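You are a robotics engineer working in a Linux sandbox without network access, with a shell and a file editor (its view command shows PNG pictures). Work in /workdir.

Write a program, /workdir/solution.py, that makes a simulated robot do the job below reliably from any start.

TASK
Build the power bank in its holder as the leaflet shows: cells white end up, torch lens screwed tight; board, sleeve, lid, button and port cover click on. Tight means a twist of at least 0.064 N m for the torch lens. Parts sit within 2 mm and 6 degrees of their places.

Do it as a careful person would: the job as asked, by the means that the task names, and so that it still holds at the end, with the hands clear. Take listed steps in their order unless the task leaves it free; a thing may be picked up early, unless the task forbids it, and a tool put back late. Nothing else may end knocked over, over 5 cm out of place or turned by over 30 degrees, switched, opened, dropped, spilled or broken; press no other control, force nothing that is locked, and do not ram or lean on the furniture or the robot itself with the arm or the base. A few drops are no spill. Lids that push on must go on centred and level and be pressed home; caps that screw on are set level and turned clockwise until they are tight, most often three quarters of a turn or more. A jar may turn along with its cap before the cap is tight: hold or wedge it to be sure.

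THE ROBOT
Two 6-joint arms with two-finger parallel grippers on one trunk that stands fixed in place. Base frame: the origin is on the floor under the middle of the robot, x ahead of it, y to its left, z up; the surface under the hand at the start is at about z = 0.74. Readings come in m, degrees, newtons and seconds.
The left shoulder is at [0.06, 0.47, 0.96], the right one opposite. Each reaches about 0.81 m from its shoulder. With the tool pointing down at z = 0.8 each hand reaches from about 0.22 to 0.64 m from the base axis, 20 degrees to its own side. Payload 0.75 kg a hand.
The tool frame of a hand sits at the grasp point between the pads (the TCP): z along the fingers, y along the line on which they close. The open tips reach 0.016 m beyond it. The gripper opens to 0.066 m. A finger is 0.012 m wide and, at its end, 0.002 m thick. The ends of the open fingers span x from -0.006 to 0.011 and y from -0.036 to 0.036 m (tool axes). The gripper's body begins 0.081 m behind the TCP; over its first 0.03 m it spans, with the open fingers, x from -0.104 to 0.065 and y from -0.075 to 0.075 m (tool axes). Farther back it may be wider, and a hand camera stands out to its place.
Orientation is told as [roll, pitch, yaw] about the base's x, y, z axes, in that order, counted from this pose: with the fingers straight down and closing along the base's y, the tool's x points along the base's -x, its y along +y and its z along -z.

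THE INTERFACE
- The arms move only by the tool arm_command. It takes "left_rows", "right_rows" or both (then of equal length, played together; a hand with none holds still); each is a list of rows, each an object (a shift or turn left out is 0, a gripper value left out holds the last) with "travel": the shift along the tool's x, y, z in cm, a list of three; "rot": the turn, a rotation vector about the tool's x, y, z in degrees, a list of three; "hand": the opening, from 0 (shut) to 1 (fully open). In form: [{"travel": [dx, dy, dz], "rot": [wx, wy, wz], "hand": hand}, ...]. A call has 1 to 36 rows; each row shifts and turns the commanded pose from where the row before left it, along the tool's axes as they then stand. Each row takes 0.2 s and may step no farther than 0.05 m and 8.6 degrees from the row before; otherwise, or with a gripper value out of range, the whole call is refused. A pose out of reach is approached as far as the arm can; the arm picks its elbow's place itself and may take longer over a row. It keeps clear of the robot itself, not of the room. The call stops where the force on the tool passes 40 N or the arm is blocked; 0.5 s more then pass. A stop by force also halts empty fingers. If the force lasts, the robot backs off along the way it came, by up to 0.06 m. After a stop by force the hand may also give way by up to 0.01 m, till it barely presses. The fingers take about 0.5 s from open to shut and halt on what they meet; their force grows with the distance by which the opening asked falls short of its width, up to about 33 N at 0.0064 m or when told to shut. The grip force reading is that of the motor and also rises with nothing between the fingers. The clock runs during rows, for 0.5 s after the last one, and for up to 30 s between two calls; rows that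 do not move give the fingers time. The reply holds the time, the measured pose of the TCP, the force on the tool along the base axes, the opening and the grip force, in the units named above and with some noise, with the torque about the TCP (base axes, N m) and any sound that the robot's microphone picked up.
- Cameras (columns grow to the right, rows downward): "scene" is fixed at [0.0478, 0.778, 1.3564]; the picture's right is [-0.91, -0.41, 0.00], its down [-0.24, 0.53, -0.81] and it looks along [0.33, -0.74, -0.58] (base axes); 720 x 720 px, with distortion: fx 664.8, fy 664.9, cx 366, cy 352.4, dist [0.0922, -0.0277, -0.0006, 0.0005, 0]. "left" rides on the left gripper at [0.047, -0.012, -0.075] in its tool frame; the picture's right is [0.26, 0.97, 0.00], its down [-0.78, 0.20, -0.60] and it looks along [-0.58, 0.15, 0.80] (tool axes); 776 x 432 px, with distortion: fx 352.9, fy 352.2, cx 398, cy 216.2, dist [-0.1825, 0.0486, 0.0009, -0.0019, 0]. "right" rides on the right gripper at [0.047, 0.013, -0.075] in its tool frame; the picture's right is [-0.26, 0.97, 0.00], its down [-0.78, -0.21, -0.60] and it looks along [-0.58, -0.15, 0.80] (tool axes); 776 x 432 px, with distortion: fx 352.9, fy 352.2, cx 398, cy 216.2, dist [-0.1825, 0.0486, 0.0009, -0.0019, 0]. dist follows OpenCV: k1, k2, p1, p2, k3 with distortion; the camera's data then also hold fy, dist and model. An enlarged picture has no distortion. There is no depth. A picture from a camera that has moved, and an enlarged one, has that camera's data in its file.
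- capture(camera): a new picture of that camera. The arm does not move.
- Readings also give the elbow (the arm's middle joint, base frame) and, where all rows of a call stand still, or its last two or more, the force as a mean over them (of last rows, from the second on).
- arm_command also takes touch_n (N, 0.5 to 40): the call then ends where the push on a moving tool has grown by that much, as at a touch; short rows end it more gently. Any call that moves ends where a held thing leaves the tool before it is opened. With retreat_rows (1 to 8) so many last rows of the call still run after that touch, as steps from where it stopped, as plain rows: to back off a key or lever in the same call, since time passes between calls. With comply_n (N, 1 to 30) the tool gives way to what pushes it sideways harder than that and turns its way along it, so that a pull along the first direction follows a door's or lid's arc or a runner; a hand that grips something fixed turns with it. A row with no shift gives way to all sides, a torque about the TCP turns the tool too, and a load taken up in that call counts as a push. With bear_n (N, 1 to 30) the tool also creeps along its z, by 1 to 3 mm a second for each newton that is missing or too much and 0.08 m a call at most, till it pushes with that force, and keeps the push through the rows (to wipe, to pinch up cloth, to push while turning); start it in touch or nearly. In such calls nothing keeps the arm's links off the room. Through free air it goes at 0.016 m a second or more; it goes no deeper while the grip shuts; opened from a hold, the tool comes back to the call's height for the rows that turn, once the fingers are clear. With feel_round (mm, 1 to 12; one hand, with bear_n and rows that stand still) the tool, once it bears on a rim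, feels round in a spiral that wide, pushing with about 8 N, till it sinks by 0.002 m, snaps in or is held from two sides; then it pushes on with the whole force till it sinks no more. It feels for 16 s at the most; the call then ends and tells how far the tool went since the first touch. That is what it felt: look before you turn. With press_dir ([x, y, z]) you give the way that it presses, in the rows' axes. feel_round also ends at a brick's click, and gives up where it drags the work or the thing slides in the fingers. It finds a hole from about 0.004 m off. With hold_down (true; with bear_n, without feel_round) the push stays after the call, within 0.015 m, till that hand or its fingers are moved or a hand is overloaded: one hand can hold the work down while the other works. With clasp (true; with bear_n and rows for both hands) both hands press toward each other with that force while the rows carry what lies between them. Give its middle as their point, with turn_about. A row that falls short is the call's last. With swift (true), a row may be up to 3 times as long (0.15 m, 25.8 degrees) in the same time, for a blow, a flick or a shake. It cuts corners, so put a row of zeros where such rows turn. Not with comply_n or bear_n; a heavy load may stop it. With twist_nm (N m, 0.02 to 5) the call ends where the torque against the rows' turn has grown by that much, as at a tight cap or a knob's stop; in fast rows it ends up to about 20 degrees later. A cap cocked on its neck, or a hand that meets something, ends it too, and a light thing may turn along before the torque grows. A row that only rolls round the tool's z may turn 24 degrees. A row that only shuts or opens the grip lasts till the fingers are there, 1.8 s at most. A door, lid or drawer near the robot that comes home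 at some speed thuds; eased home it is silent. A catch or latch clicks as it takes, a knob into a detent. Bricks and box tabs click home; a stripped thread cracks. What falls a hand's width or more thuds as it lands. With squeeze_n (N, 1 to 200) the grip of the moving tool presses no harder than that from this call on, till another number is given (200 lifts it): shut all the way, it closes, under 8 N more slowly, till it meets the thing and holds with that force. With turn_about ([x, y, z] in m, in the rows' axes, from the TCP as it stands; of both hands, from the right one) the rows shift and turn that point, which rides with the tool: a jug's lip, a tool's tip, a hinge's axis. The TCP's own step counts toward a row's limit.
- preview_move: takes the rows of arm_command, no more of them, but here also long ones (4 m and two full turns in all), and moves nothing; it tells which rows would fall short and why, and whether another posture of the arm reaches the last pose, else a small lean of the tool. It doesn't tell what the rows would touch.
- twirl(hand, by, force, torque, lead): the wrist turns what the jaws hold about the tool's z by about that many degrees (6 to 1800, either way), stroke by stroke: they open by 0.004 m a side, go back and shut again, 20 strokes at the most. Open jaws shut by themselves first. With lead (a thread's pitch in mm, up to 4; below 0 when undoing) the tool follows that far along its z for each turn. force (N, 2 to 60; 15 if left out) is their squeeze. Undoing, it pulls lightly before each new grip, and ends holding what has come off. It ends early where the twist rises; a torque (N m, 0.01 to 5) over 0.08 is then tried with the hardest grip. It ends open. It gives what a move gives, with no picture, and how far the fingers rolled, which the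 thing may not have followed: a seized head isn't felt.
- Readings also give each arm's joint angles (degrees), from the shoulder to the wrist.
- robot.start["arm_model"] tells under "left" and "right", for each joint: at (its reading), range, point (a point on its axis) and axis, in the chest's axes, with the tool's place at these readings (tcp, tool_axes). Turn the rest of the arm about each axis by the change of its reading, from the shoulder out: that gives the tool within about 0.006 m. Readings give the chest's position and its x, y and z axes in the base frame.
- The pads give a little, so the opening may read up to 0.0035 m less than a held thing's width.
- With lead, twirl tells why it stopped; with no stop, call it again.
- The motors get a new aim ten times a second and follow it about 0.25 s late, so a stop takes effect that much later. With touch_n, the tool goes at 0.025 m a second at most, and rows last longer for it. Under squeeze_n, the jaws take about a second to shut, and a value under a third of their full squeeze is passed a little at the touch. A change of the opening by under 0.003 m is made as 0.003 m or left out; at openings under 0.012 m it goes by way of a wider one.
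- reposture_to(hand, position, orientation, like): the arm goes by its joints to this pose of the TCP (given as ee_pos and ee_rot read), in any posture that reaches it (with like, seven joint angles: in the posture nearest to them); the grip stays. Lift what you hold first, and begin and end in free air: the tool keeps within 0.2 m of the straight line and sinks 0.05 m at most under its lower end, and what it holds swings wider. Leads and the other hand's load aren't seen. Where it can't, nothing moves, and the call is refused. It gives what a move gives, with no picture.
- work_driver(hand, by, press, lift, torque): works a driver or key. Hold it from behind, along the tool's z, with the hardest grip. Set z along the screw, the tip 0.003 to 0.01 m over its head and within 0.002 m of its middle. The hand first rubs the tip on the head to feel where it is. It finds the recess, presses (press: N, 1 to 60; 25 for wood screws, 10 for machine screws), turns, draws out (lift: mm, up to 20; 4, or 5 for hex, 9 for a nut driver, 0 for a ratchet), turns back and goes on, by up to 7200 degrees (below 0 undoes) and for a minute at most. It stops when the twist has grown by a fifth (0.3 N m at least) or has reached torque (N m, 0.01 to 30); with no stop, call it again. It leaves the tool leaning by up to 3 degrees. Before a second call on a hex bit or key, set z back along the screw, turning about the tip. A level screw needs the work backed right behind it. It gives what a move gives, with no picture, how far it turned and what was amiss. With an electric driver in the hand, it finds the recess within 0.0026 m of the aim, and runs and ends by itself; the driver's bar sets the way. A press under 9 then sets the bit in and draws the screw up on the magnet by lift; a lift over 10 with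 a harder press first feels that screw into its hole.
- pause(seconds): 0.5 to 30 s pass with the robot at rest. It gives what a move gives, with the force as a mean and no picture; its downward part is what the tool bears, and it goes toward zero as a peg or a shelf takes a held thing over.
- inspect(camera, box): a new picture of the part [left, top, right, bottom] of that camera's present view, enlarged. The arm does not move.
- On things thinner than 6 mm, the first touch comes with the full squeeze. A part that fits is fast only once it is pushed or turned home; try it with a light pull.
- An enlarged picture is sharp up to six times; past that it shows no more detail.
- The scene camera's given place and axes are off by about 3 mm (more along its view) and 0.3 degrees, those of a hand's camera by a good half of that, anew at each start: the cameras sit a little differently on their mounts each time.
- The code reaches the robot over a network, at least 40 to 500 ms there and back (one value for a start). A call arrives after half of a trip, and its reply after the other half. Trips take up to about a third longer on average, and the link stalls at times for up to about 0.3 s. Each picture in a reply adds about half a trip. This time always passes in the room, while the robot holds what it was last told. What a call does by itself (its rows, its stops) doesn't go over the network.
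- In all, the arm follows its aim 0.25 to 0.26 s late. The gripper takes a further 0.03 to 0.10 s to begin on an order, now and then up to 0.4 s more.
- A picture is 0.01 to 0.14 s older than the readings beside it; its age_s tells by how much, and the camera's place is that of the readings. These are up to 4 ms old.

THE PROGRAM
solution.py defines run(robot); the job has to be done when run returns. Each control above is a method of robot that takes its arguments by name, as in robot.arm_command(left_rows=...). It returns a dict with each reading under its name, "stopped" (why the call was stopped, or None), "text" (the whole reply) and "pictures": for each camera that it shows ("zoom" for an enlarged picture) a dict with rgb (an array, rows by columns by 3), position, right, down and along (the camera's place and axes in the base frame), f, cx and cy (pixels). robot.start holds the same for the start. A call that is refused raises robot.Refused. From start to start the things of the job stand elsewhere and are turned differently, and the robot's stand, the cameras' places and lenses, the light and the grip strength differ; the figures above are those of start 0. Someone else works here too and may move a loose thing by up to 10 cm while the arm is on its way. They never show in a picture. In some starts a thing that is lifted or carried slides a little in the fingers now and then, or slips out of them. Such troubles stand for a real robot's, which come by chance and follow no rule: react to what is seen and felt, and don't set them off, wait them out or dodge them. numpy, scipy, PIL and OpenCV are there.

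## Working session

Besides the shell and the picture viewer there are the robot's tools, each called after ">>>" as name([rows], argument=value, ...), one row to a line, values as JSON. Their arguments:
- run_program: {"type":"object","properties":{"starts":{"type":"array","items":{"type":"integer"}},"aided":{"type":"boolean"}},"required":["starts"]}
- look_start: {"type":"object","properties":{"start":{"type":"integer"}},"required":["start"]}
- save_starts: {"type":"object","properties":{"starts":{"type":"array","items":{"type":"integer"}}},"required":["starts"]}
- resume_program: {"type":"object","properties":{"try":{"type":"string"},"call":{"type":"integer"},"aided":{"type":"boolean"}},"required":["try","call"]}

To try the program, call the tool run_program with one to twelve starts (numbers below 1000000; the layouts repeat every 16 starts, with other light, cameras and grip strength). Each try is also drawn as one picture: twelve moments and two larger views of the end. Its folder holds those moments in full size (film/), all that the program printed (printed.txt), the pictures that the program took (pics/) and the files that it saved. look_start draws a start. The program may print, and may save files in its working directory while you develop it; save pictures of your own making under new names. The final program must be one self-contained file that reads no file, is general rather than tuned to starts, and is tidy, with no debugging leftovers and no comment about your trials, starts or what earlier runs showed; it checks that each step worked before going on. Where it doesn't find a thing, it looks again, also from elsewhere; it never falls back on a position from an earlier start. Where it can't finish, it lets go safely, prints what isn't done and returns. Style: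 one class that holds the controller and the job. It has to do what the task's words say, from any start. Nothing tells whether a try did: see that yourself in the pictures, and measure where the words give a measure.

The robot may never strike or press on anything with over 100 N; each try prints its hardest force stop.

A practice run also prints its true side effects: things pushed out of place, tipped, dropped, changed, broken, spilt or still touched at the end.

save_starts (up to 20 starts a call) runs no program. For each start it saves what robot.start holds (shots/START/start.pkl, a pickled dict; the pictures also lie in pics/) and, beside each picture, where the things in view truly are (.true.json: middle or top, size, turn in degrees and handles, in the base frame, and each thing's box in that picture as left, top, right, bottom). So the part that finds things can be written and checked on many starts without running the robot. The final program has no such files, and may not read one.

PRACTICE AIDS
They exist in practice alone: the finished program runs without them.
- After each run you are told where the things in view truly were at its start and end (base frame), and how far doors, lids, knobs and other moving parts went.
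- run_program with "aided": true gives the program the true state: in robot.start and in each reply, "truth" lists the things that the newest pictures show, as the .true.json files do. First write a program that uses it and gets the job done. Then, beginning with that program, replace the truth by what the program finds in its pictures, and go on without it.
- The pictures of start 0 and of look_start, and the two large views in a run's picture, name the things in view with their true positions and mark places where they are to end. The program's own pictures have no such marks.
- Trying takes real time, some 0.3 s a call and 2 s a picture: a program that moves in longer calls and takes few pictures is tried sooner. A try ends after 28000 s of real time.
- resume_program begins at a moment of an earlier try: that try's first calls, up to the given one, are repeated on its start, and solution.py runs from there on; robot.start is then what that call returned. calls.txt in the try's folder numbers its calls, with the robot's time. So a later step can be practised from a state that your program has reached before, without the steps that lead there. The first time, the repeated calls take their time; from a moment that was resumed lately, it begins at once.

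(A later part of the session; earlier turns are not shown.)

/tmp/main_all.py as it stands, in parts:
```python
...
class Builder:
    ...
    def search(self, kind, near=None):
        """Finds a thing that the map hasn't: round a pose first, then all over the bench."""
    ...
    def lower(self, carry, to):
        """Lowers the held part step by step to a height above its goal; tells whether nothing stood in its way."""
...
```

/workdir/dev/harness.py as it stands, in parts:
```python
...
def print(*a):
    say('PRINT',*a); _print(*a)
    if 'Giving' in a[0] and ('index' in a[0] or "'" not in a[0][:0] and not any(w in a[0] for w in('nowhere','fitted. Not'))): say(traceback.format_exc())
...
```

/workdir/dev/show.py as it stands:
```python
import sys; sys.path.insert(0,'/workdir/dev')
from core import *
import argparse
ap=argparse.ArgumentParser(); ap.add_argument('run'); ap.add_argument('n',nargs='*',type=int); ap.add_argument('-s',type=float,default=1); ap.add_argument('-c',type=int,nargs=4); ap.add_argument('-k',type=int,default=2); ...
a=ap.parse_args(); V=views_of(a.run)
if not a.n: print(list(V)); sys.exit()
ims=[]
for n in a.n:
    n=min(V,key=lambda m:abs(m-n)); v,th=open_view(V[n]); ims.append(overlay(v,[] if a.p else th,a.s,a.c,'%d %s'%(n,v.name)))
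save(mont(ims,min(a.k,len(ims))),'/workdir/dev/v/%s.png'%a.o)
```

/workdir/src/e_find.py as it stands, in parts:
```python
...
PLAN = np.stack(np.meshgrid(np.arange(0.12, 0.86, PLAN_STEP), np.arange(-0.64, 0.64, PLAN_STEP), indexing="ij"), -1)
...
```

View /workdir/dev/v/a.png

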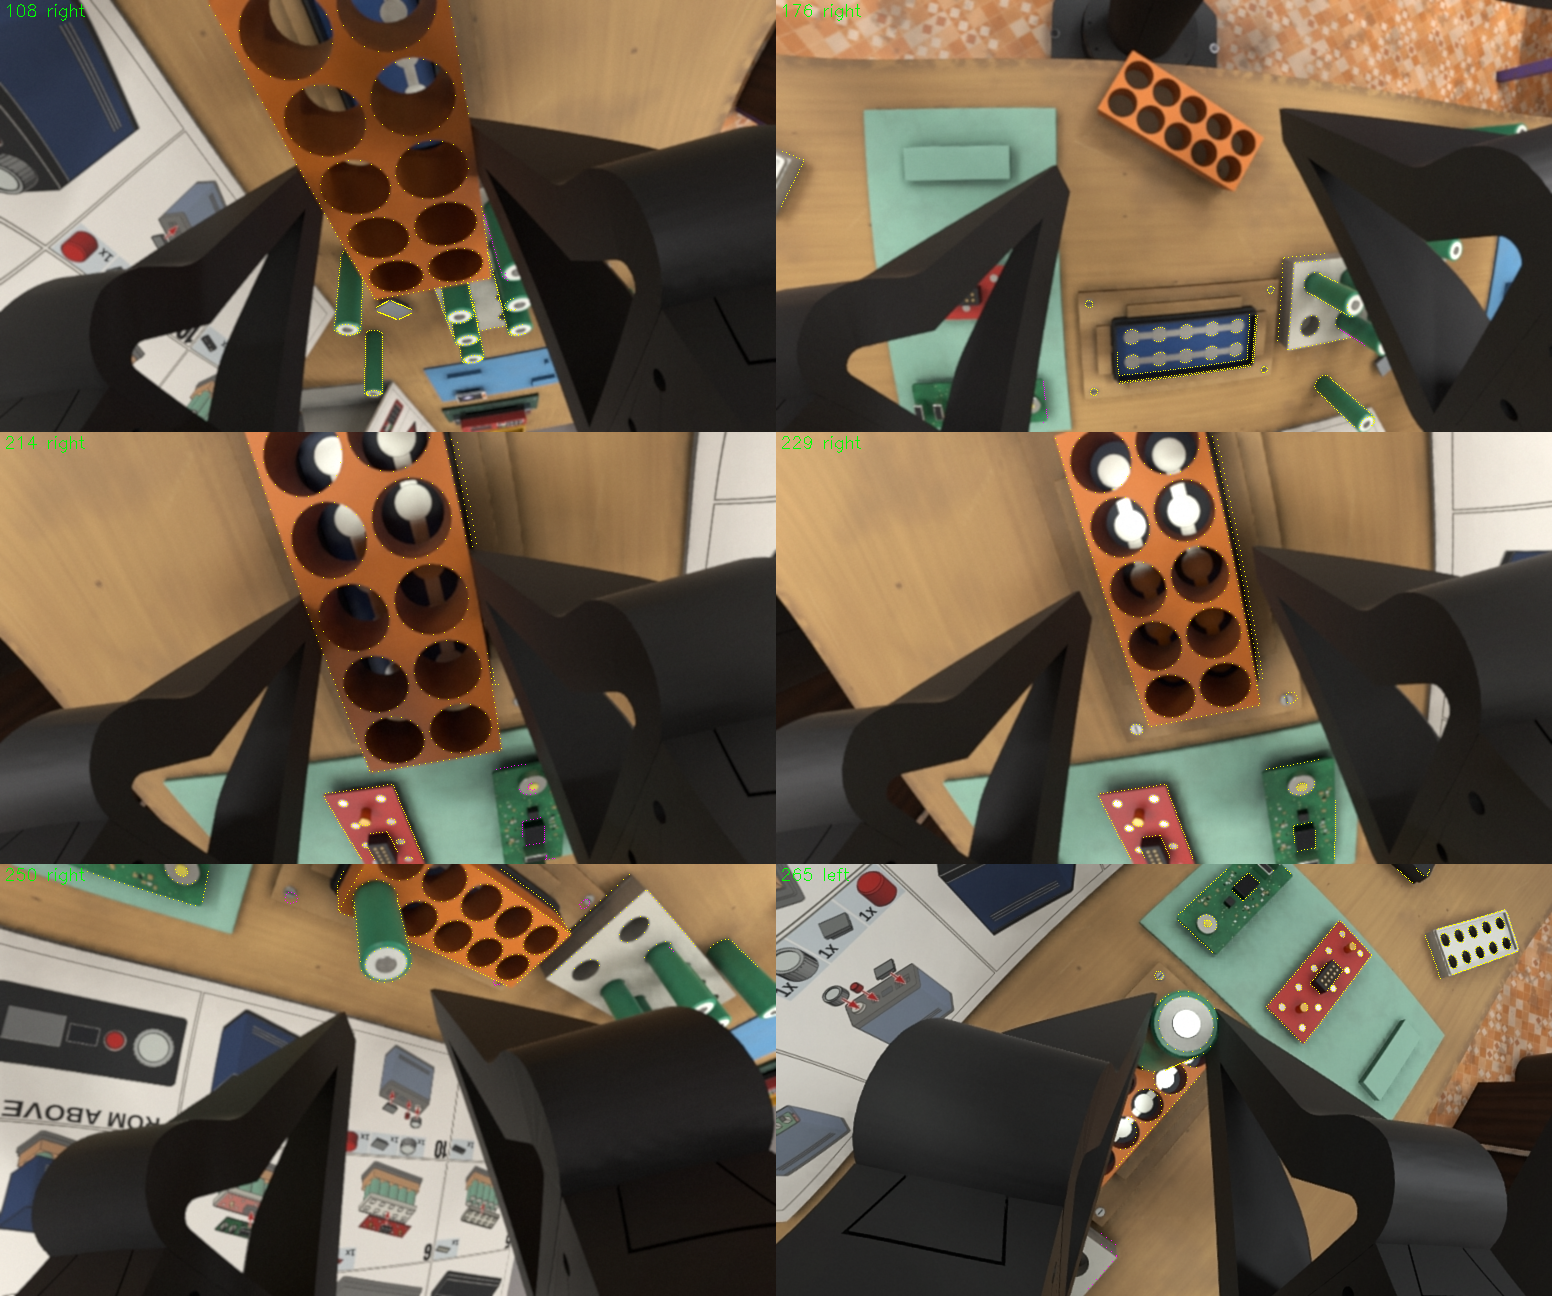

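```bash
cd /workdir; cat > dev/k15.py <<'E'
import sys,re,glob
for d in sorted(glob.glob('/workdir/runs/%s_*'%sys.argv[1])):
    out=[]; n=0; direct=False; arm=''
    for l in open(d+'/log.txt'):
        if ' PLAN ' in l: direct='direct' in l; n=0; arm='L' if ' left ' in l else 'R'
        elif l.startswith('    f '): n+=1
        elif ' steer ' in l and 'hand' in prev and int(l.split()[3])>0: n+=int(l.split()[3])
        elif ' REL ' in l and direct:
            k=l.split()[3]; v=re.search(r'\[(.*?)\]',l).group(1).split()
            out.append(('%s%s%d'%(k[:3],arm,n)+('(%s,%s)'%(v[0],v[1]) if k in('blue','deep') else '')+('!' if 'snapped' in l else '')) if k!='cell' else '%s%d'%(arm.lower(),n)); direct=False
        elif 'Trying' in l: out.append('X%d'%n); direct=False
        prev=l
    print(d[-2:],' '.join(out))
E
python3 dev/k15.py 028; python3 dev/show.py runs/028_start56 176 -s 5 -c 290 265 520 415 -p;  python3 dev/show.py runs/028_start56 52 -s 3.5 -c 230 130 550 290 -p -o b; python3 -c "
import cv2,numpy as np
a=cv2.imread('/workdir/dev/v/a.png');b=cv2.imread('/workdir/dev/v/b.png');b=cv2.copyMakeBorder(b,0,0,0,a.shape[1]-b.shape[1],0);cv2.imwrite('/workdir/dev/v/a.png',(255*(np.vstack([a,b])/255)**0.7).astype(np.uint8))"
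```

```text
48 bluL6(0.2,-1.2) deeL3(2.3,1.2) l3 l3 l4 l3 l4 l3 l8 l4 l4 l3 shaR8 redL6 boaR2! sleL13! lidR6 lenL3 covL9! X0 X0 X0 X0 X0 butL2!
49 bluL13(-0.7,-0.4) deeL2(-0.2,-1.7) l4 l3 l7 l10 l11 l38 X0 l5 X82 X0
50 bluL11(-1.5,-2.0) deeL3(-1.0,-0.2) l4 l3 l3 l4 l4 l3 l4 l4 l3 X0 X0 l4 shaR3 redL5 boaL3! sleR12! lidR3! lenL4 X0 X0 X0 X0 X0 X0
51 bluL14(-11.1,-2.1) deeL7(0.5,-0.8) l3 l6 l7 l8 l7 l5 l3 l15 l5 l3 shaR15 redR5 boaR2 X0 boaL7! X0 X0 X0 X0 X0 X0
52 bluR20(10.3,-10.9) deeL2(-0.6,-0.6) l3 l19 l8 l12 l4 l15 X0 l19 l3 l3 l4 X0 shaR9 redR6 X0 X0 X0 X0 X0 X0
53 bluL12(-0.3,-1.4) deeL5(-0.2,-0.7) l4 l16 l20 l10 l6 l12 l7 l7 l7 l9 shaL7 redL9 X0 X0 X0 X0 X0 X0
54 bluL4(-0.2,0.6) X0 deeL3(0.7,-0.6) l4 l5 l10 l6 l8 X0 l8 l4 l3 l3 l3 shaR4 redL6 boaR2! sleL12! lidR2 lenL2 covL7 X0 X0 X0 X0 X0 X0
55 X0 X0 X0 X0 X0 X0
56 bluR21(-1.9,-0.1) X39 deeR25(2.5,-2.6) r4 X46 X0 l4 l3 l5 l3 X41 r6 l5 l5 l6 r5 X49 shaR20 X43 X0
57 bluL17(-2.2,-0.0) deeL9(0.2,1.3) l6 l6 l5 l3 l4 l3 l4 X0 l3 l4 l3 shaR5 redL6 boaL3! sleR56 sleL37 X0
58 bluL22(-2.9,-2.9) X22 deeL5(-1.9,-1.8) l63 l5 X36 l7 l6 l40 X39 X32 X21 X0 X0 X0
61 bluL4(-0.1,-1.2) deeL3(0.4,-0.4) l4 l3 l5 l4 l3 l3 l3 l4 l4 l4 shaR4 redL3 boaL2! sleL14! X12 X0 X0 X0 X0 X0
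```

View /workdir/dev/v/a.png

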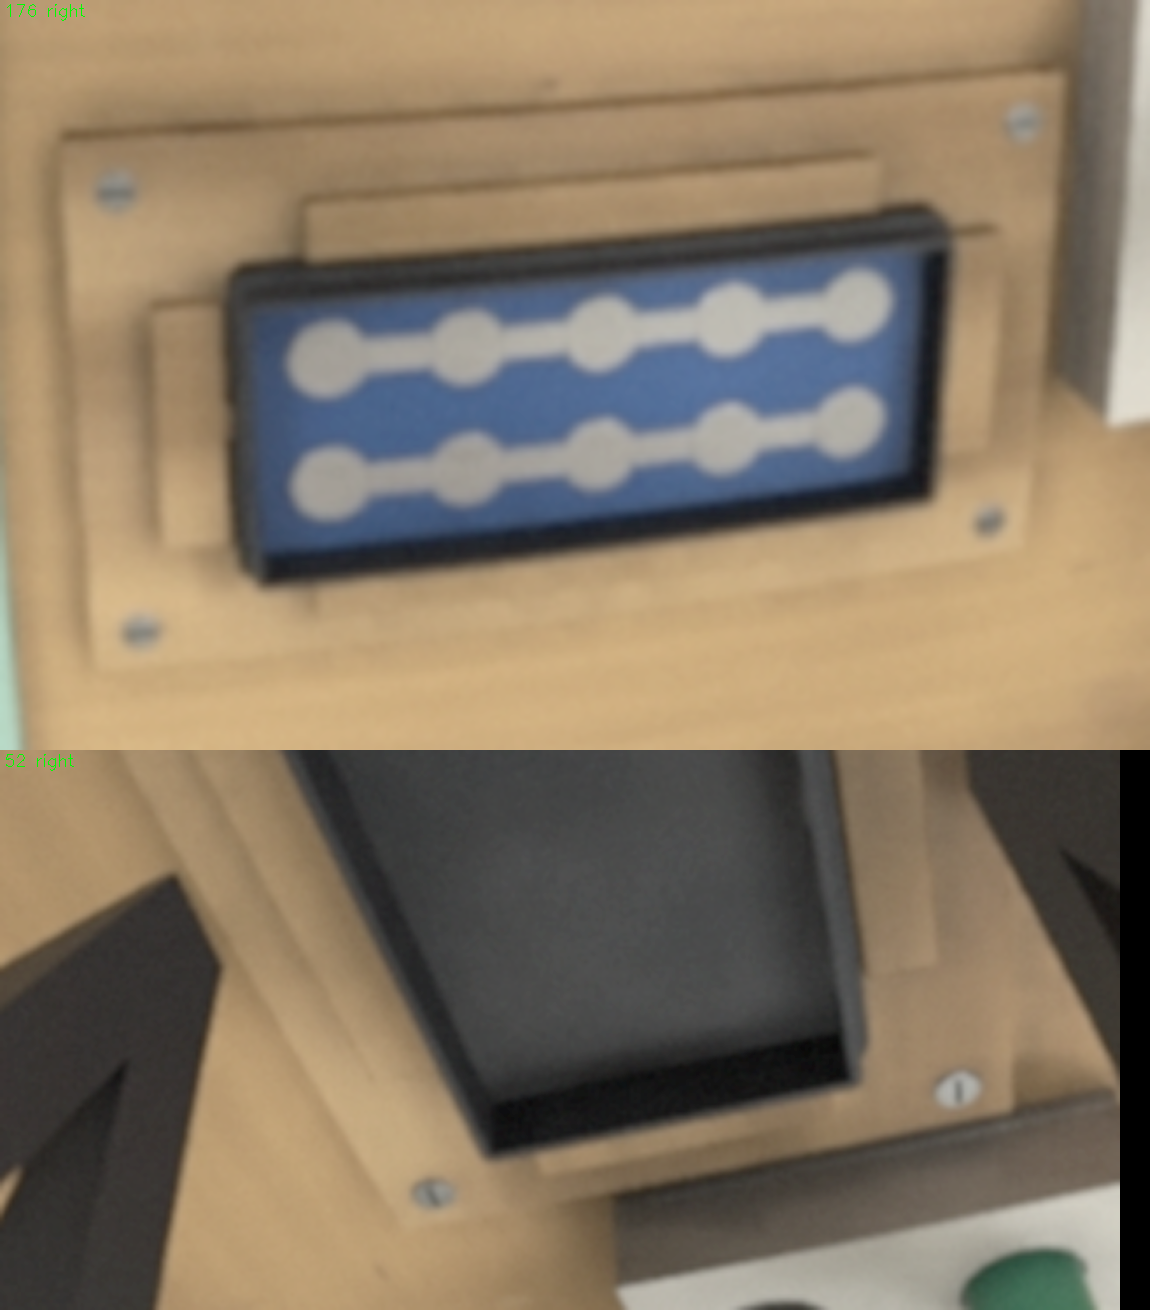

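```bash
cd /workdir; for s in 51 52 58; do echo == $s; awk '/PLAN blue/{p=1} /PLAN deep/{exit} p' runs/028_start$s/log.txt | cut -c1-170 | tail -24; done
```

```text
== 51
89 164s look l blue:203/0.87/2 holder:85/0.95/13 
91 166s look l blue:146/0.92/0 holder:64/0.95/1 
98 179s steer 6 [0.6 -1.8 1.5 -0.1 -0.2 -0.1] [-0.5 -0.6 -0.5 0.2 0.2 -0.1]
103 187s look l blue:208/0.93/10 holder:106/0.89/7 cell?:46/0.54/0 
103 187s   now [473.0 60.9 753.0 4.9 -0.1 -88.6]
103 187s DRAG blue [473.0 60.9 753.0 4.9 -0.1 -88.6] [-32.0 9.0 2.0] [-1.0 -11.6 0.0]
105 192s look l blue:189/0.78/1 holder:198/0.55/4 
107 195s look l blue:180/0.83/2 holder:184/0.60/1 
109 198s steer 1 [0.6 -0.6 1.0 0.2 -0.0 0.1]
114 206s look l blue:220/0.78/0 holder:209/0.57/1 sleeve?:38/0.47/0 
114 206s   now [471.8 61.1 752.5 4.8 -0.1 -88.8]
114 206s DRAG blue [471.8 61.1 752.5 4.8 -0.1 -88.8] [-32.0 0.0 2.0] [1.1 -12.0 0.0]
116 210s look l blue:142/0.70/1 holder:66/0.74/7 
118 212s look l blue:114/0.77/1 holder:54/1.00/8 
125 226s steer 6 [1.7 -1.1 0.9 -0.3 -0.4 0.1] [-0.7 1.5 -2.9 0.3 0.3 0.0]
130 233s look l blue:140/0.89/1 holder:103/0.87/7 
130 233s   now [473.3 59.4 752.8 4.5 -0.2 -88.8]
130 233s DRAG blue [473.3 59.4 752.8 4.5 -0.2 -88.8] [-32.0 9.0 2.0] [-1.7 -9.4 0.0]
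132 237s look l blue:175/0.74/1 holder:201/0.91/2 
134 239s look l blue:158/0.78/2 holder:184/0.71/3 
137 245s steer 2 [2.0 -2.4 1.9 0.0 -0.2 0.2] [0.4 -1.0 0.5 -0.0 -0.1 -0.0]
142 252s look l blue:206/0.94/6 holder:225/0.73/9 sleeve?:31/0.48/0 
142 252s   now [472.7 57.9 748.4 -0.1 -0.1 -88.7]
142 252s SEC blue True [0.6 -0.3 -2.0 0.0 -0.1 0.3]
== 52
127 213s look r blue?:186/0.46/13 holder:119/0.89/0 
133 224s steer 5 [-1.1 -0.1 -1.6 -0.3 0.1 0.0] [-1.0 0.5 -0.0 0.0 0.0 0.1]
138 231s look r blue?:187/0.48/0 holder:166/0.92/2 
140 232s look r blue:171/0.58/1 holder:193/0.94/0 
140 232s   now [520.3 -6.1 759.4 -1.8 -1.0 -91.1]
140 232s DRAG blue [520.3 -6.1 759.4 -1.8 -1.0 -91.1] [32.0 9.0 2.0] [8.8 12.5 0.0]
142 235s look r blue?:182/0.48/37 holder:99/0.89/0 
144 237s look r blue:132/0.56/3 holder:63/0.94/1 
150 248s steer 5 [-0.8 1.3 -0.6 -0.1 0.1 0.3] [-0.5 -0.3 -0.6 -0.1 0.1 -0.0]
155 255s look r blue:148/0.63/0 holder:92/0.99/0 
155 255s   now [521.0 -4.8 760.2 0.2 2.7 -90.0]
155 255s DRAG blue [521.0 -4.8 760.2 0.2 2.7 -90.0] [0.0 -9.0 2.0] [14.3 6.2 0.0]
157 259s look r blue:202/0.62/3 holder:168/0.85/1 
159 260s look r blue?:203/0.31/3 holder:127/0.83/1 
165 271s steer 5 [0.3 1.3 0.8 0.3 -0.1 0.1] [0.3 0.9 1.2 0.2 -0.2 0.1]
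170 278s look r blue:196/0.58/2 holder:151/0.93/2 
170 278s   now [519.6 -3.5 760.1 2.6 3.7 -87.8]
170 278s DRAG blue [519.6 -3.5 760.1 2.6 3.7 -87.8] [-32.0 -9.0 2.0] [17.2 2.0 0.0]
174 296s look l blue:144/0.85/32 holder:106/0.74/1 
176 297s look l blue:97/0.97/11 holder:71/0.82/0 
178 301s steer 1 [-0.2 0.9 -0.4 0.1 0.1 -0.1]
183 309s look l blue:82/1.00/3 holder:106/1.00/1 board?:39/0.00/0 
183 309s   now [527.8 -1.2 748.3 -0.2 -0.0 -90.1]
183 309s SEC blue True [1.0 1.0 -1.1 0.0 -0.2 -0.2]
== 58
56 117s look l blue:268/1.00/0 holder?:0/0.00/0 board?:33/0.52/2 
58 120s look l blue:244/1.00/1 holder?:0/0.00/0 
60 122s look l blue:201/1.00/2 holder?:0/0.00/0 
69 140s steer 9 [-0.5 1.3 -2.8 0.4 0.4 -0.1] [-0.1 0.8 -0.7 -0.0 0.1 0.1]
70 142s attach blue width 41.7 33.1
72 144s look l blue:176/0.97/1 holder?:0/0.00/0 hand[0.6 -0.5 -0.4 -1.1 -0.3 -0.2]
74 148s look l blue:176/1.00/0 holder?:0/0.00/0 hand[0.7 -0.5 -0.3 -1.2 -0.3 -0.2]
76 150s look l blue:176/0.99/0 holder:34/0.97/17 hand[0.6 -0.5 -0.3 -1.0 -0.4 -0.3]
    f 77 [-1.6 -1.8 14.9 -0.5 0.2 -179.8] F [-4.9 2.8 -0.2]
78 152s look l blue:176/0.93/0 holder:51/0.71/3 hand[0.6 -0.5 -0.3 -1.0 -0.3 -0.3]
98 193s steer 20 [-1.2 -0.3 -2.3 0.2 0.3 -0.3] [0.4 -0.5 2.7 -0.1 -0.2 0.1]
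    f 99 [-1.7 0.9 11.1 -0.1 0.1 -180.0] F [-4.3 1.5 1.9]
101 196s look l blue?:54/0.43/11 holder:279/0.88/5 
103 198s look l blue:68/0.66/14 holder:346/0.73/2 
103 198s REL blue [-2.9 -2.9 -4.2 -0.0 -0.7 -0.5] 
103 198s DRAG blue [578.2 100.9 749.1 -0.7 0.0 -90.5] [0.0 0.0 2.0] [4.4 -2.9 0.0]
PRINT Trying again: no hand can touch the blue.
104 201s ROUND blue [578.2 100.9 749.1 -0.7 0.0 -90.5]
106 208s look l holder:247/0.89/6 
108 213s look l holder:202/1.00/14 
110 218s look l holder:202/1.00/1 board?:69/0.49/0 
112 224s look l holder:202/0.99/0 
114 229s look l holder:203/0.99/0 
114 229s FOUND [578.0 101.1 748.2 -0.1 -0.5 -90.1] cpu 2
```

```bash
cd /workdir; awk '/PLAN cell/{p=1} p' runs/028_start58/log.txt | cut -c1-150 | sed 's/ F \[/ [/; s/holder?*:[0-9/.]* //' | head -75
```

```text
141 279s PLAN cell [634.2 204.7 738.8 -0.1 -0.4 6.8] left direct cost 2.5 lean 32 at [0.0 0.0 58.3] cpu 0.2
144 290s look l deep:76/0.88/5 cell:93/1.00/6 
146 292s look l deep:56/1.00/3 cell:93/0.81/5 
147 295s steer 1 [-1.3 0.9 -1.0 0.4 0.3 0.1]
148 296s attach cell width 16.8 33.2
150 298s look l deep:41/0.93/0 cell:30/0.93/3 hand[-0.2 0.5 2.1 -1.0 2.0 0.0]
152 302s look l deep:17/0.82/4 cell:30/0.93/0 hand[-0.0 0.6 1.9 -1.0 2.0 0.0]
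154 305s look l deep:26/0.85/1 cell:29/0.90/0 hand[0.1 0.6 1.6 -1.1 2.3 0.1]
156 307s look l deep:20/0.95/0 cell:27/0.93/0 hand[0.1 0.6 1.8 -1.2 2.6 0.1]
    f 157 [0.1 1.3 23.8 0.3 -0.1 53.0] [-0.4 0.4 3.0]
    f 158 [0.9 2.1 23.3 0.6 -0.2 52.7] [1.7 -2.0 6.3]
    f 159 [-0.7 1.1 23.5 0.5 -0.2 52.9] [-1.0 1.0 5.7]
    f 160 [-2.1 -1.0 24.1 0.3 -0.1 53.4] [-0.9 1.1 3.2]
    f 161 [-1.8 -1.3 23.7 0.1 0.1 53.1] [-5.0 4.2 5.6]
    f 162 [0.2 -0.2 23.5 0.0 0.1 53.1] [-4.2 3.9 4.0]
164 321s look l deep:24/0.88/0 cell:27/0.96/0 hand[-0.1 0.6 2.4 -1.2 2.4 0.1]
    f 165 [0.1 -1.4 22.8 -0.0 0.1 52.7] [-3.4 2.4 4.3]
    f 166 [-0.5 -2.1 23.0 0.1 -0.1 52.8] [-3.0 3.7 4.9]
    f 167 [-2.1 -0.8 23.1 0.1 0.1 52.8] [-3.5 2.0 4.6]
    f 168 [-0.6 -0.4 23.0 0.1 0.1 52.7] [-1.2 2.0 2.2]
    f 169 [1.5 0.8 22.5 -0.0 0.2 53.0] [-3.5 3.2 3.9]
    f 170 [1.6 0.2 22.4 0.1 -0.1 52.8] [1.6 -2.3 4.8]
172 334s look l deep:25/0.84/1 cell:26/0.92/0 hand[-0.1 0.5 2.7 -1.2 2.5 0.1]
    f 173 [-0.6 -1.1 22.8 0.1 0.0 52.8] [-0.5 0.4 3.3]
    f 174 [0.8 -0.0 22.0 -0.2 -0.1 52.7] [-4.1 2.4 3.3]
    f 175 [-0.9 0.7 22.6 -0.0 -0.0 52.3] [-2.6 2.2 3.1]
    f 176 [-0.4 -0.1 22.3 -0.3 0.1 52.7] [-3.6 3.7 2.1]
    f 177 [-1.2 1.0 22.4 -0.1 0.1 52.5] [-4.0 3.5 3.6]
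    f 178 [-0.4 1.1 22.3 -0.0 -0.0 52.6] [-3.4 3.2 2.4]
180 348s look l deep:28/0.71/1 cell:25/0.84/0 hand[-0.1 0.4 2.8 -1.2 2.5 0.1]
    f 181 [0.0 1.3 21.7 -0.2 0.2 52.8] [-3.9 3.4 2.1]
    f 182 [2.0 2.0 21.3 0.3 -0.5 52.8] [5.6 -5.2 -0.4]
    f 183 [1.9 2.5 21.0 0.5 -0.4 52.8] [1.1 -1.0 6.0]
185 356s look l deep:28/0.71/2 cell:24/0.79/0 hand[-0.1 0.5 3.0 -1.3 2.8 0.1]
    f 186 [-1.0 -1.6 21.7 -0.1 -0.1 52.4] [-0.1 -0.6 1.3]
    f 187 [2.3 0.6 20.8 0.2 -0.6 52.3] [-1.4 1.9 1.1]
    f 188 [2.3 0.8 20.7 0.2 -0.5 52.5] [-4.2 4.5 3.1]
190 363s look l deep:27/0.85/1 cell:26/0.85/0 hand[-0.1 0.4 2.9 -1.1 2.6 0.1]
    f 191 [0.0 -0.4 21.3 -0.3 0.1 52.4] [-3.3 2.3 0.7]
    f 192 [2.1 2.5 19.9 0.5 -0.5 52.5] [3.6 -3.5 8.2]
    f 193 [2.2 3.1 19.9 0.7 -0.5 52.6] [-0.4 0.3 6.4]
195 370s look l deep:25/0.84/3 cell:25/0.84/0 hand[-0.2 0.4 3.2 -1.1 2.6 0.0]
    f 196 [-1.1 1.2 21.1 -0.2 -0.1 52.5] [-0.1 -0.2 -0.5]
    f 197 [0.5 2.4 20.1 0.3 -0.2 52.4] [0.6 -1.4 3.4]
    f 198 [2.1 3.8 19.1 0.9 -0.7 52.0] [4.2 -3.4 8.1]
200 378s look l deep:25/0.76/1 cell:23/0.78/0 hand[-0.3 0.4 3.5 -1.2 2.8 0.0]
    f 201 [-1.6 -2.3 20.9 -0.4 -0.1 52.4] [-1.3 1.9 1.0]
    f 202 [0.9 0.3 19.9 -0.0 -0.5 52.3] [-4.7 3.1 3.9]
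    f 203 [1.3 0.9 19.8 0.1 -0.6 52.2] [-4.1 3.8 4.7]
205 385s look l deep:18/0.94/0 cell:25/0.76/0 hand[-0.2 0.4 3.7 -1.2 3.3 0.0]
    f 206 [0.5 0.4 19.9 -0.2 -0.0 52.6] [0.3 0.3 1.1]
    f 207 [2.2 2.7 19.1 0.6 -0.3 52.6] [5.1 -5.0 2.7]
    f 208 [2.4 2.3 19.2 0.3 -0.5 52.7] [0.9 -0.9 2.3]
210 392s look l deep:26/0.65/2 cell:21/0.81/0 hand[-0.2 0.4 3.6 -1.1 3.3 0.0]
212 394s look l deep:18/0.94/4 cell:23/0.78/0 hand[-0.2 0.4 3.6 -1.0 3.0 0.0]
    f 213 [-2.6 -0.9 19.6 -0.3 0.3 52.6] [0.9 -0.1 0.0]
    f 214 [-0.9 1.2 18.8 0.2 0.0 52.5] [-2.2 3.3 5.3]
    f 215 [0.1 1.8 18.7 0.4 -0.2 52.4] [-0.6 -0.3 4.4]
217 401s look l deep:18/0.94/0 cell:25/0.80/0 hand[-0.3 0.3 3.7 -0.8 2.6 0.0]
    f 218 [-3.6 -3.9 19.7 -0.5 0.5 52.6] [-1.6 1.6 2.1]
    f 219 [-0.0 0.0 19.0 0.3 -0.4 52.2] [-3.0 2.5 2.6]
    f 220 [0.1 0.4 18.8 0.4 -0.4 52.3] [-2.2 2.1 3.8]
    f 221 [-1.2 -3.5 22.6 -0.6 0.1 52.3] [-0.1 -0.7 -2.5]
222 408s look l deep:19/0.84/5 cell:24/0.75/0 hand[-0.3 0.4 3.9 -0.7 2.6 0.0]
    f 223 [-1.3 0.3 20.8 -0.3 0.1 52.3] [0.1 -0.3 0.6]
    f 224 [-0.8 0.8 18.2 0.1 -0.1 52.4] [-0.3 -0.1 2.5]
    f 225 [-0.0 2.0 17.6 0.5 -0.2 52.2] [0.7 -1.3 4.7]
    f 226 [0.6 1.9 17.6 0.4 -0.5 52.4] [-2.7 3.7 3.7]
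228 417s look l deep:18/0.94/1 cell:24/0.79/0 hand[-0.3 0.3 3.8 -0.6 2.7 0.0]
    f 229 [-2.1 -1.0 21.4 -0.2 -0.0 52.4] [0.8 -0.9 0.5]
    f 230 [-0.5 0.5 18.3 0.1 -0.1 52.5] [-4.2 4.3 2.2]
    f 231 [1.4 1.9 17.9 0.5 -0.5 52.4] [-0.9 0.7 3.3]
    f 232 [1.5 2.2 17.8 0.6 -0.5 52.5] [-1.9 1.2 2.5]
234 426s look l deep:26/0.73/1 cell:20/0.70/0 hand[-0.3 0.3 3.7 -0.4 2.6 0.0]
    f 235 [-1.6 -0.6 19.0 -0.4 0.1 53.3] [-4.4 4.5 3.0]
```

```bash
cd /workdir; python3 dev/show.py runs/028_start58 146 150 156 180 205 234 -s 2.4 -c 270 60 510 290 -k 3; python3 -c "
import cv2,numpy as np
a=cv2.imread('/workdir/dev/v/a.png');cv2.imwrite('/workdir/dev/v/a.png',(255*(a/255)**0.7).astype(np.uint8))"
```

```text
(no output)
```

View /workdir/dev/v/a.png

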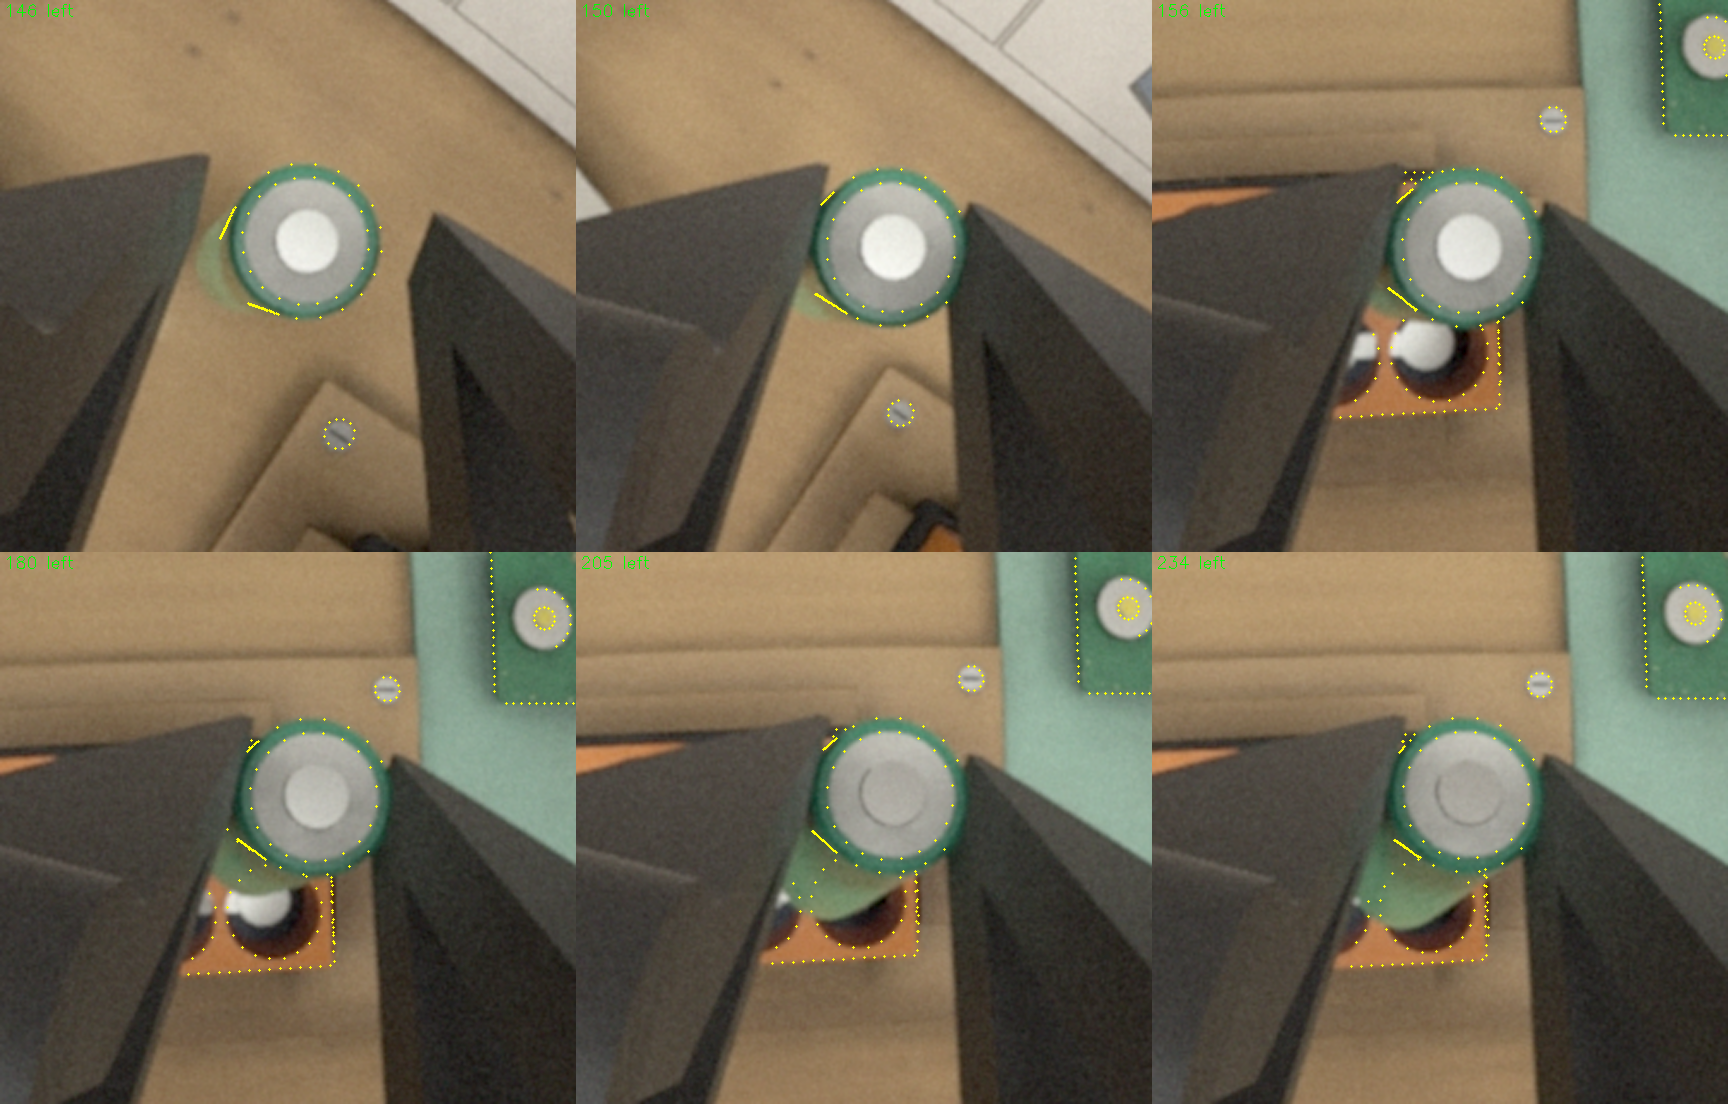

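```bash
cd /workdir; cat src/b_shapes.py; sed -n 1,94p src/a_geom.py; cat dev/offline.py
```

```text
# ---------------------------------------------------------------- shapes
# A shape is a list of pieces, in mm, with its origin under its middle and x along its length.
# An edge carries a tint: weights of log R, G, B that give more on its inner side than on its outer,
# or just something else if the tint is EITHER.

BRIGHT, DARK = (0.33, 0.34, 0.33), (-0.33, -0.34, -0.33)
RED, UNRED = (1, -1, 0), (-1, 1, 0)
BLUE, UNBLUE = (-1, 0, 1), (1, 0, -1)
EITHER = (0.25, 0.5, 0.25)
GREEN, YELLOW, PALE, NAVY = (-1, 1, 0), (0.5, 0.5, -1), (0, 0, 1), (-0.8, -0.3, 0.4)


def oblong(length, width, corner=0.0, at=(0, 0), step=2.0):
    """Points and outward normals along the straight sides of a rectangle."""
    points, normals = [], []
    for normal, offset, span in (((1, 0), length, width), ((-1, 0), length, width),
                                 ((0, 1), width, length), ((0, -1), width, length)):
        half = span / 2 - corner - 0.8
        along = np.linspace(-half, half, max(2, int(round(span / step - 0.1))))
        points.append(np.array(normal) * offset / 2 + np.outer(along, normal[::-1]) + at)
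        normals.append(np.tile(normal, (len(along), 1)))
    return np.vstack(points), np.vstack(normals).astype(float)


def circles(diameter, places=((0, 0),), count=20, gap=0.0):
    """Points and outward normals round circles, leaving out what lies within gap of their x axis."""
    angle = (np.arange(count) + 0.5) * 2 * np.pi / count
    normals = np.c_[np.cos(angle), np.sin(angle)]
    normals = normals[np.abs(normals[:, 1]) >= gap]
    return np.vstack([normals * diameter / 2 + p for p in places]), np.tile(normals, (len(places), 1))


def raised(xy, z):
    return np.c_[xy, np.full(len(xy), float(z))]


def top_edge(loop, z, outline, crease=None):
    """The edge of a top face: outline where the side face is hidden, crease where it shows."""
    side = raised(loop[1], 0)
    return Record(kind="edge", point=raised(loop[0], z) * MM, out=side, face=np.tile(UP, (len(side), 1)),
                  other=side, tints=(outline, crease))


def hole_edge(loop, z, near, far):
    """The edge of an opening in a top face: near where its wall is hidden, far where the wall shows."""
    edge = top_edge(loop, z, near, far)
    edge.other = -edge.out
    return edge


def marking(loop, z, tint):
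    return top_edge(loop, z, tint, tint)


def foot_edge(loop, z, tint):
    side = raised(loop[1], 0)
    down = np.tile(-UP, (len(side), 1))
    return Record(kind="edge", point=raised(loop[0], z) * MM, out=down, face=side, other=down, tints=(tint, None))


def turned_in(loop):
    return loop[0], -loop[1]


def flanks(diameter, low, high, tint, places=((0, 0),), step=2.0):
    """The outline of upright cylinders, which depends on the view."""
    heights = np.linspace(low, high, max(2, int(round((high - low) / step - 0.1))))
    return Record(kind="flank", axis=np.array([(x, y, z) for x, y in places for z in heights]) * MM,
                  radius=diameter / 2 * MM, tints=(tint, None))


def corners(length, width, corner=0.0):
    return [(sx * (length / 2 - corner), sy * (width / 2 - corner)) for sx, sy in ((1, 1), (-1, 1), (-1, -1), (1, -1))]


def prism(normals, offsets, low, high, at):
    normals = np.vstack([raised(normals, 0), UP, -UP])
    return Record(kind="solid", normals=normals, offsets=(np.r_[offsets, high, -low] + normals[:, :2] @ at) * MM)


def block(length, width, low, high, corner=0.0, at=(0, 0)):
    angle = np.arange(8) * np.pi / 4
    normals = np.c_[np.cos(angle), np.sin(angle)]
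    return prism(normals, np.abs(normals) @ (length / 2 - corner, width / 2 - corner) + corner, low, high, at)


def walls(length, width, low, high, thick, corner=0.0):
    return ([block(length - corner, thick, low, high, at=(0, side * (width - thick) / 2)) for side in (1, -1)]
            + [block(thick, width - corner, low, high, at=(side * (length - thick) / 2, 0)) for side in (1, -1)])


def drum(diameter, low, high, at=(0, 0)):
    angle = np.arange(16) * np.pi / 8
    return prism(np.c_[np.cos(angle), np.sin(angle)], np.full(16, 0.49 * diameter), low, high, at)


def hole_places(pitch=21.0):
    return [(i * pitch, j * pitch) for j in (0.5, -0.5) for i in range(-2, 3)]

"""Builds the power bank in its holder, steering both arms by what their cameras see."""
from functools import cache
from types import SimpleNamespace as Record

import cv2
import numpy as np
from scipy.ndimage import map_coordinates, uniform_filter

MM = 0.001
DEG = np.pi / 180
HANDS = ("left", "right")
DOWN = np.diag([-1.0, 1.0, -1.0])
UP = np.array([0.0, 0.0, 1.0])


# ---------------------------------------------------------------- poses

def rotation(vector):
    return cv2.Rodrigues(np.asarray(vector, float))[0]


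def rotation_vector(R):
    half = 0.5 * np.array([R[2, 1] - R[1, 2], R[0, 2] - R[2, 0], R[1, 0] - R[0, 1]])
    sine, cosine = np.linalg.norm(half), (np.trace(R) - 1) / 2
    if sine < 1e-6:
        return half if cosine > 0 else cv2.Rodrigues(np.ascontiguousarray(R))[0].ravel()
    return half * np.arctan2(sine, cosine) / sine


def rot_x(a):
    c, s = np.cos(a), np.sin(a)
    return np.array([[1, 0, 0], [0, c, -s], [0, s, c]])


def rot_y(a):
    c, s = np.cos(a), np.sin(a)
    return np.array([[c, 0, s], [0, 1, 0], [-s, 0, c]])


def rot_z(a):
    c, s = np.cos(a), np.sin(a)
    return np.array([[c, -s, 0], [s, c, 0], [0, 0, 1]])


def pose(R=None, p=(0, 0, 0)):
    T = np.eye(4)
    if R is not None:
        T[:3, :3] = R
    T[:3, 3] = p
    return T


def flat_pose(x, y, z, yaw=0.0):
    return pose(rot_z(yaw), (x, y, z))


def inverse(T):
    return pose(T[:3, :3].T, -T[:3, :3].T @ T[:3, 3])


def apply(T, points):
    return np.asarray(points) @ T[:3, :3].T + T[:3, 3]


def shifted(T, by):
    return pose(T[:3, :3], T[:3, 3] + by)


def nudged(T, twist):
    """T shifted by twist[:3] and turned about its own origin by twist[3:], both in the outer axes."""
    return pose(rotation(twist[3:]) @ T[:3, :3], T[:3, 3] + twist[:3])


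def difference(A, B):
    """The twist that nudges B to A."""
    return np.r_[A[:3, 3] - B[:3, 3], rotation_vector(A[:3, :3] @ B[:3, :3].T)]


def lever(origin, point):
    """Turns a twist about one point into the same motion told about another."""
    L = np.eye(6)
    L[:3, 3:] = -skew(point - origin)
    return L


def turned_axes(T):
    """Turns a twist in T's axes into one in the outer axes."""
    return np.kron(np.eye(2), T[:3, :3])


def spread_of(shift, turn):
    """The covariance of a twist from its standard deviations in mm and degrees."""
    return np.diag(np.r_[np.broadcast_to(shift, 3) * MM, np.broadcast_to(turn, 3) * DEG] ** 2)

import sys; sys.path.insert(0,'/workdir/dev')
from core import *
NAMES={'blue contact plate':'blue','deep cell frame':'deep','round cell':'cell','shallow cell frame':'shallow','red contact plate':'red','charger board':'board','power bank sleeve':'sleeve','power bank lid':'lid'}
def truth(start):
    T=[]
    for f in glob.glob('/workdir/shots/%d/pics/*.true.json'%(start%16)):
        d=json.load(open(f)); d=d['things'] if isinstance(d,dict) and 'things' in d else d
        for t in d:
            if t['name'] in NAMES and not any(np.linalg.norm(np.array(t['centre'])-u['centre'])<0.003 for u in T): T.append(t)
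    return [(NAMES[t['name']],flat_pose(*t['centre'][:2],t['foot_top_z'][0],t['yaw']*DEG)) for t in T]
class Tape:
    """plays back the pictures of a run"""
    Refused=ValueError
    def __init__(s,d):
        s.d=d; s.tape=loadall(d+'/tape.pkl'); s.start=s.tape[0][3]; s.V=views_of(d); s.n=0
    def seek(s,b,n):
        s.n=n; b.reply=[t[3] for t in s.tape if t[0]<n and t[1]!='capture'][-1]
        return [a for a in b.arms if a.name==s.V[n][1]][0]
    def capture(s,camera): return dict(pictures={camera:load_pic(s.V[s.n][0])})
```

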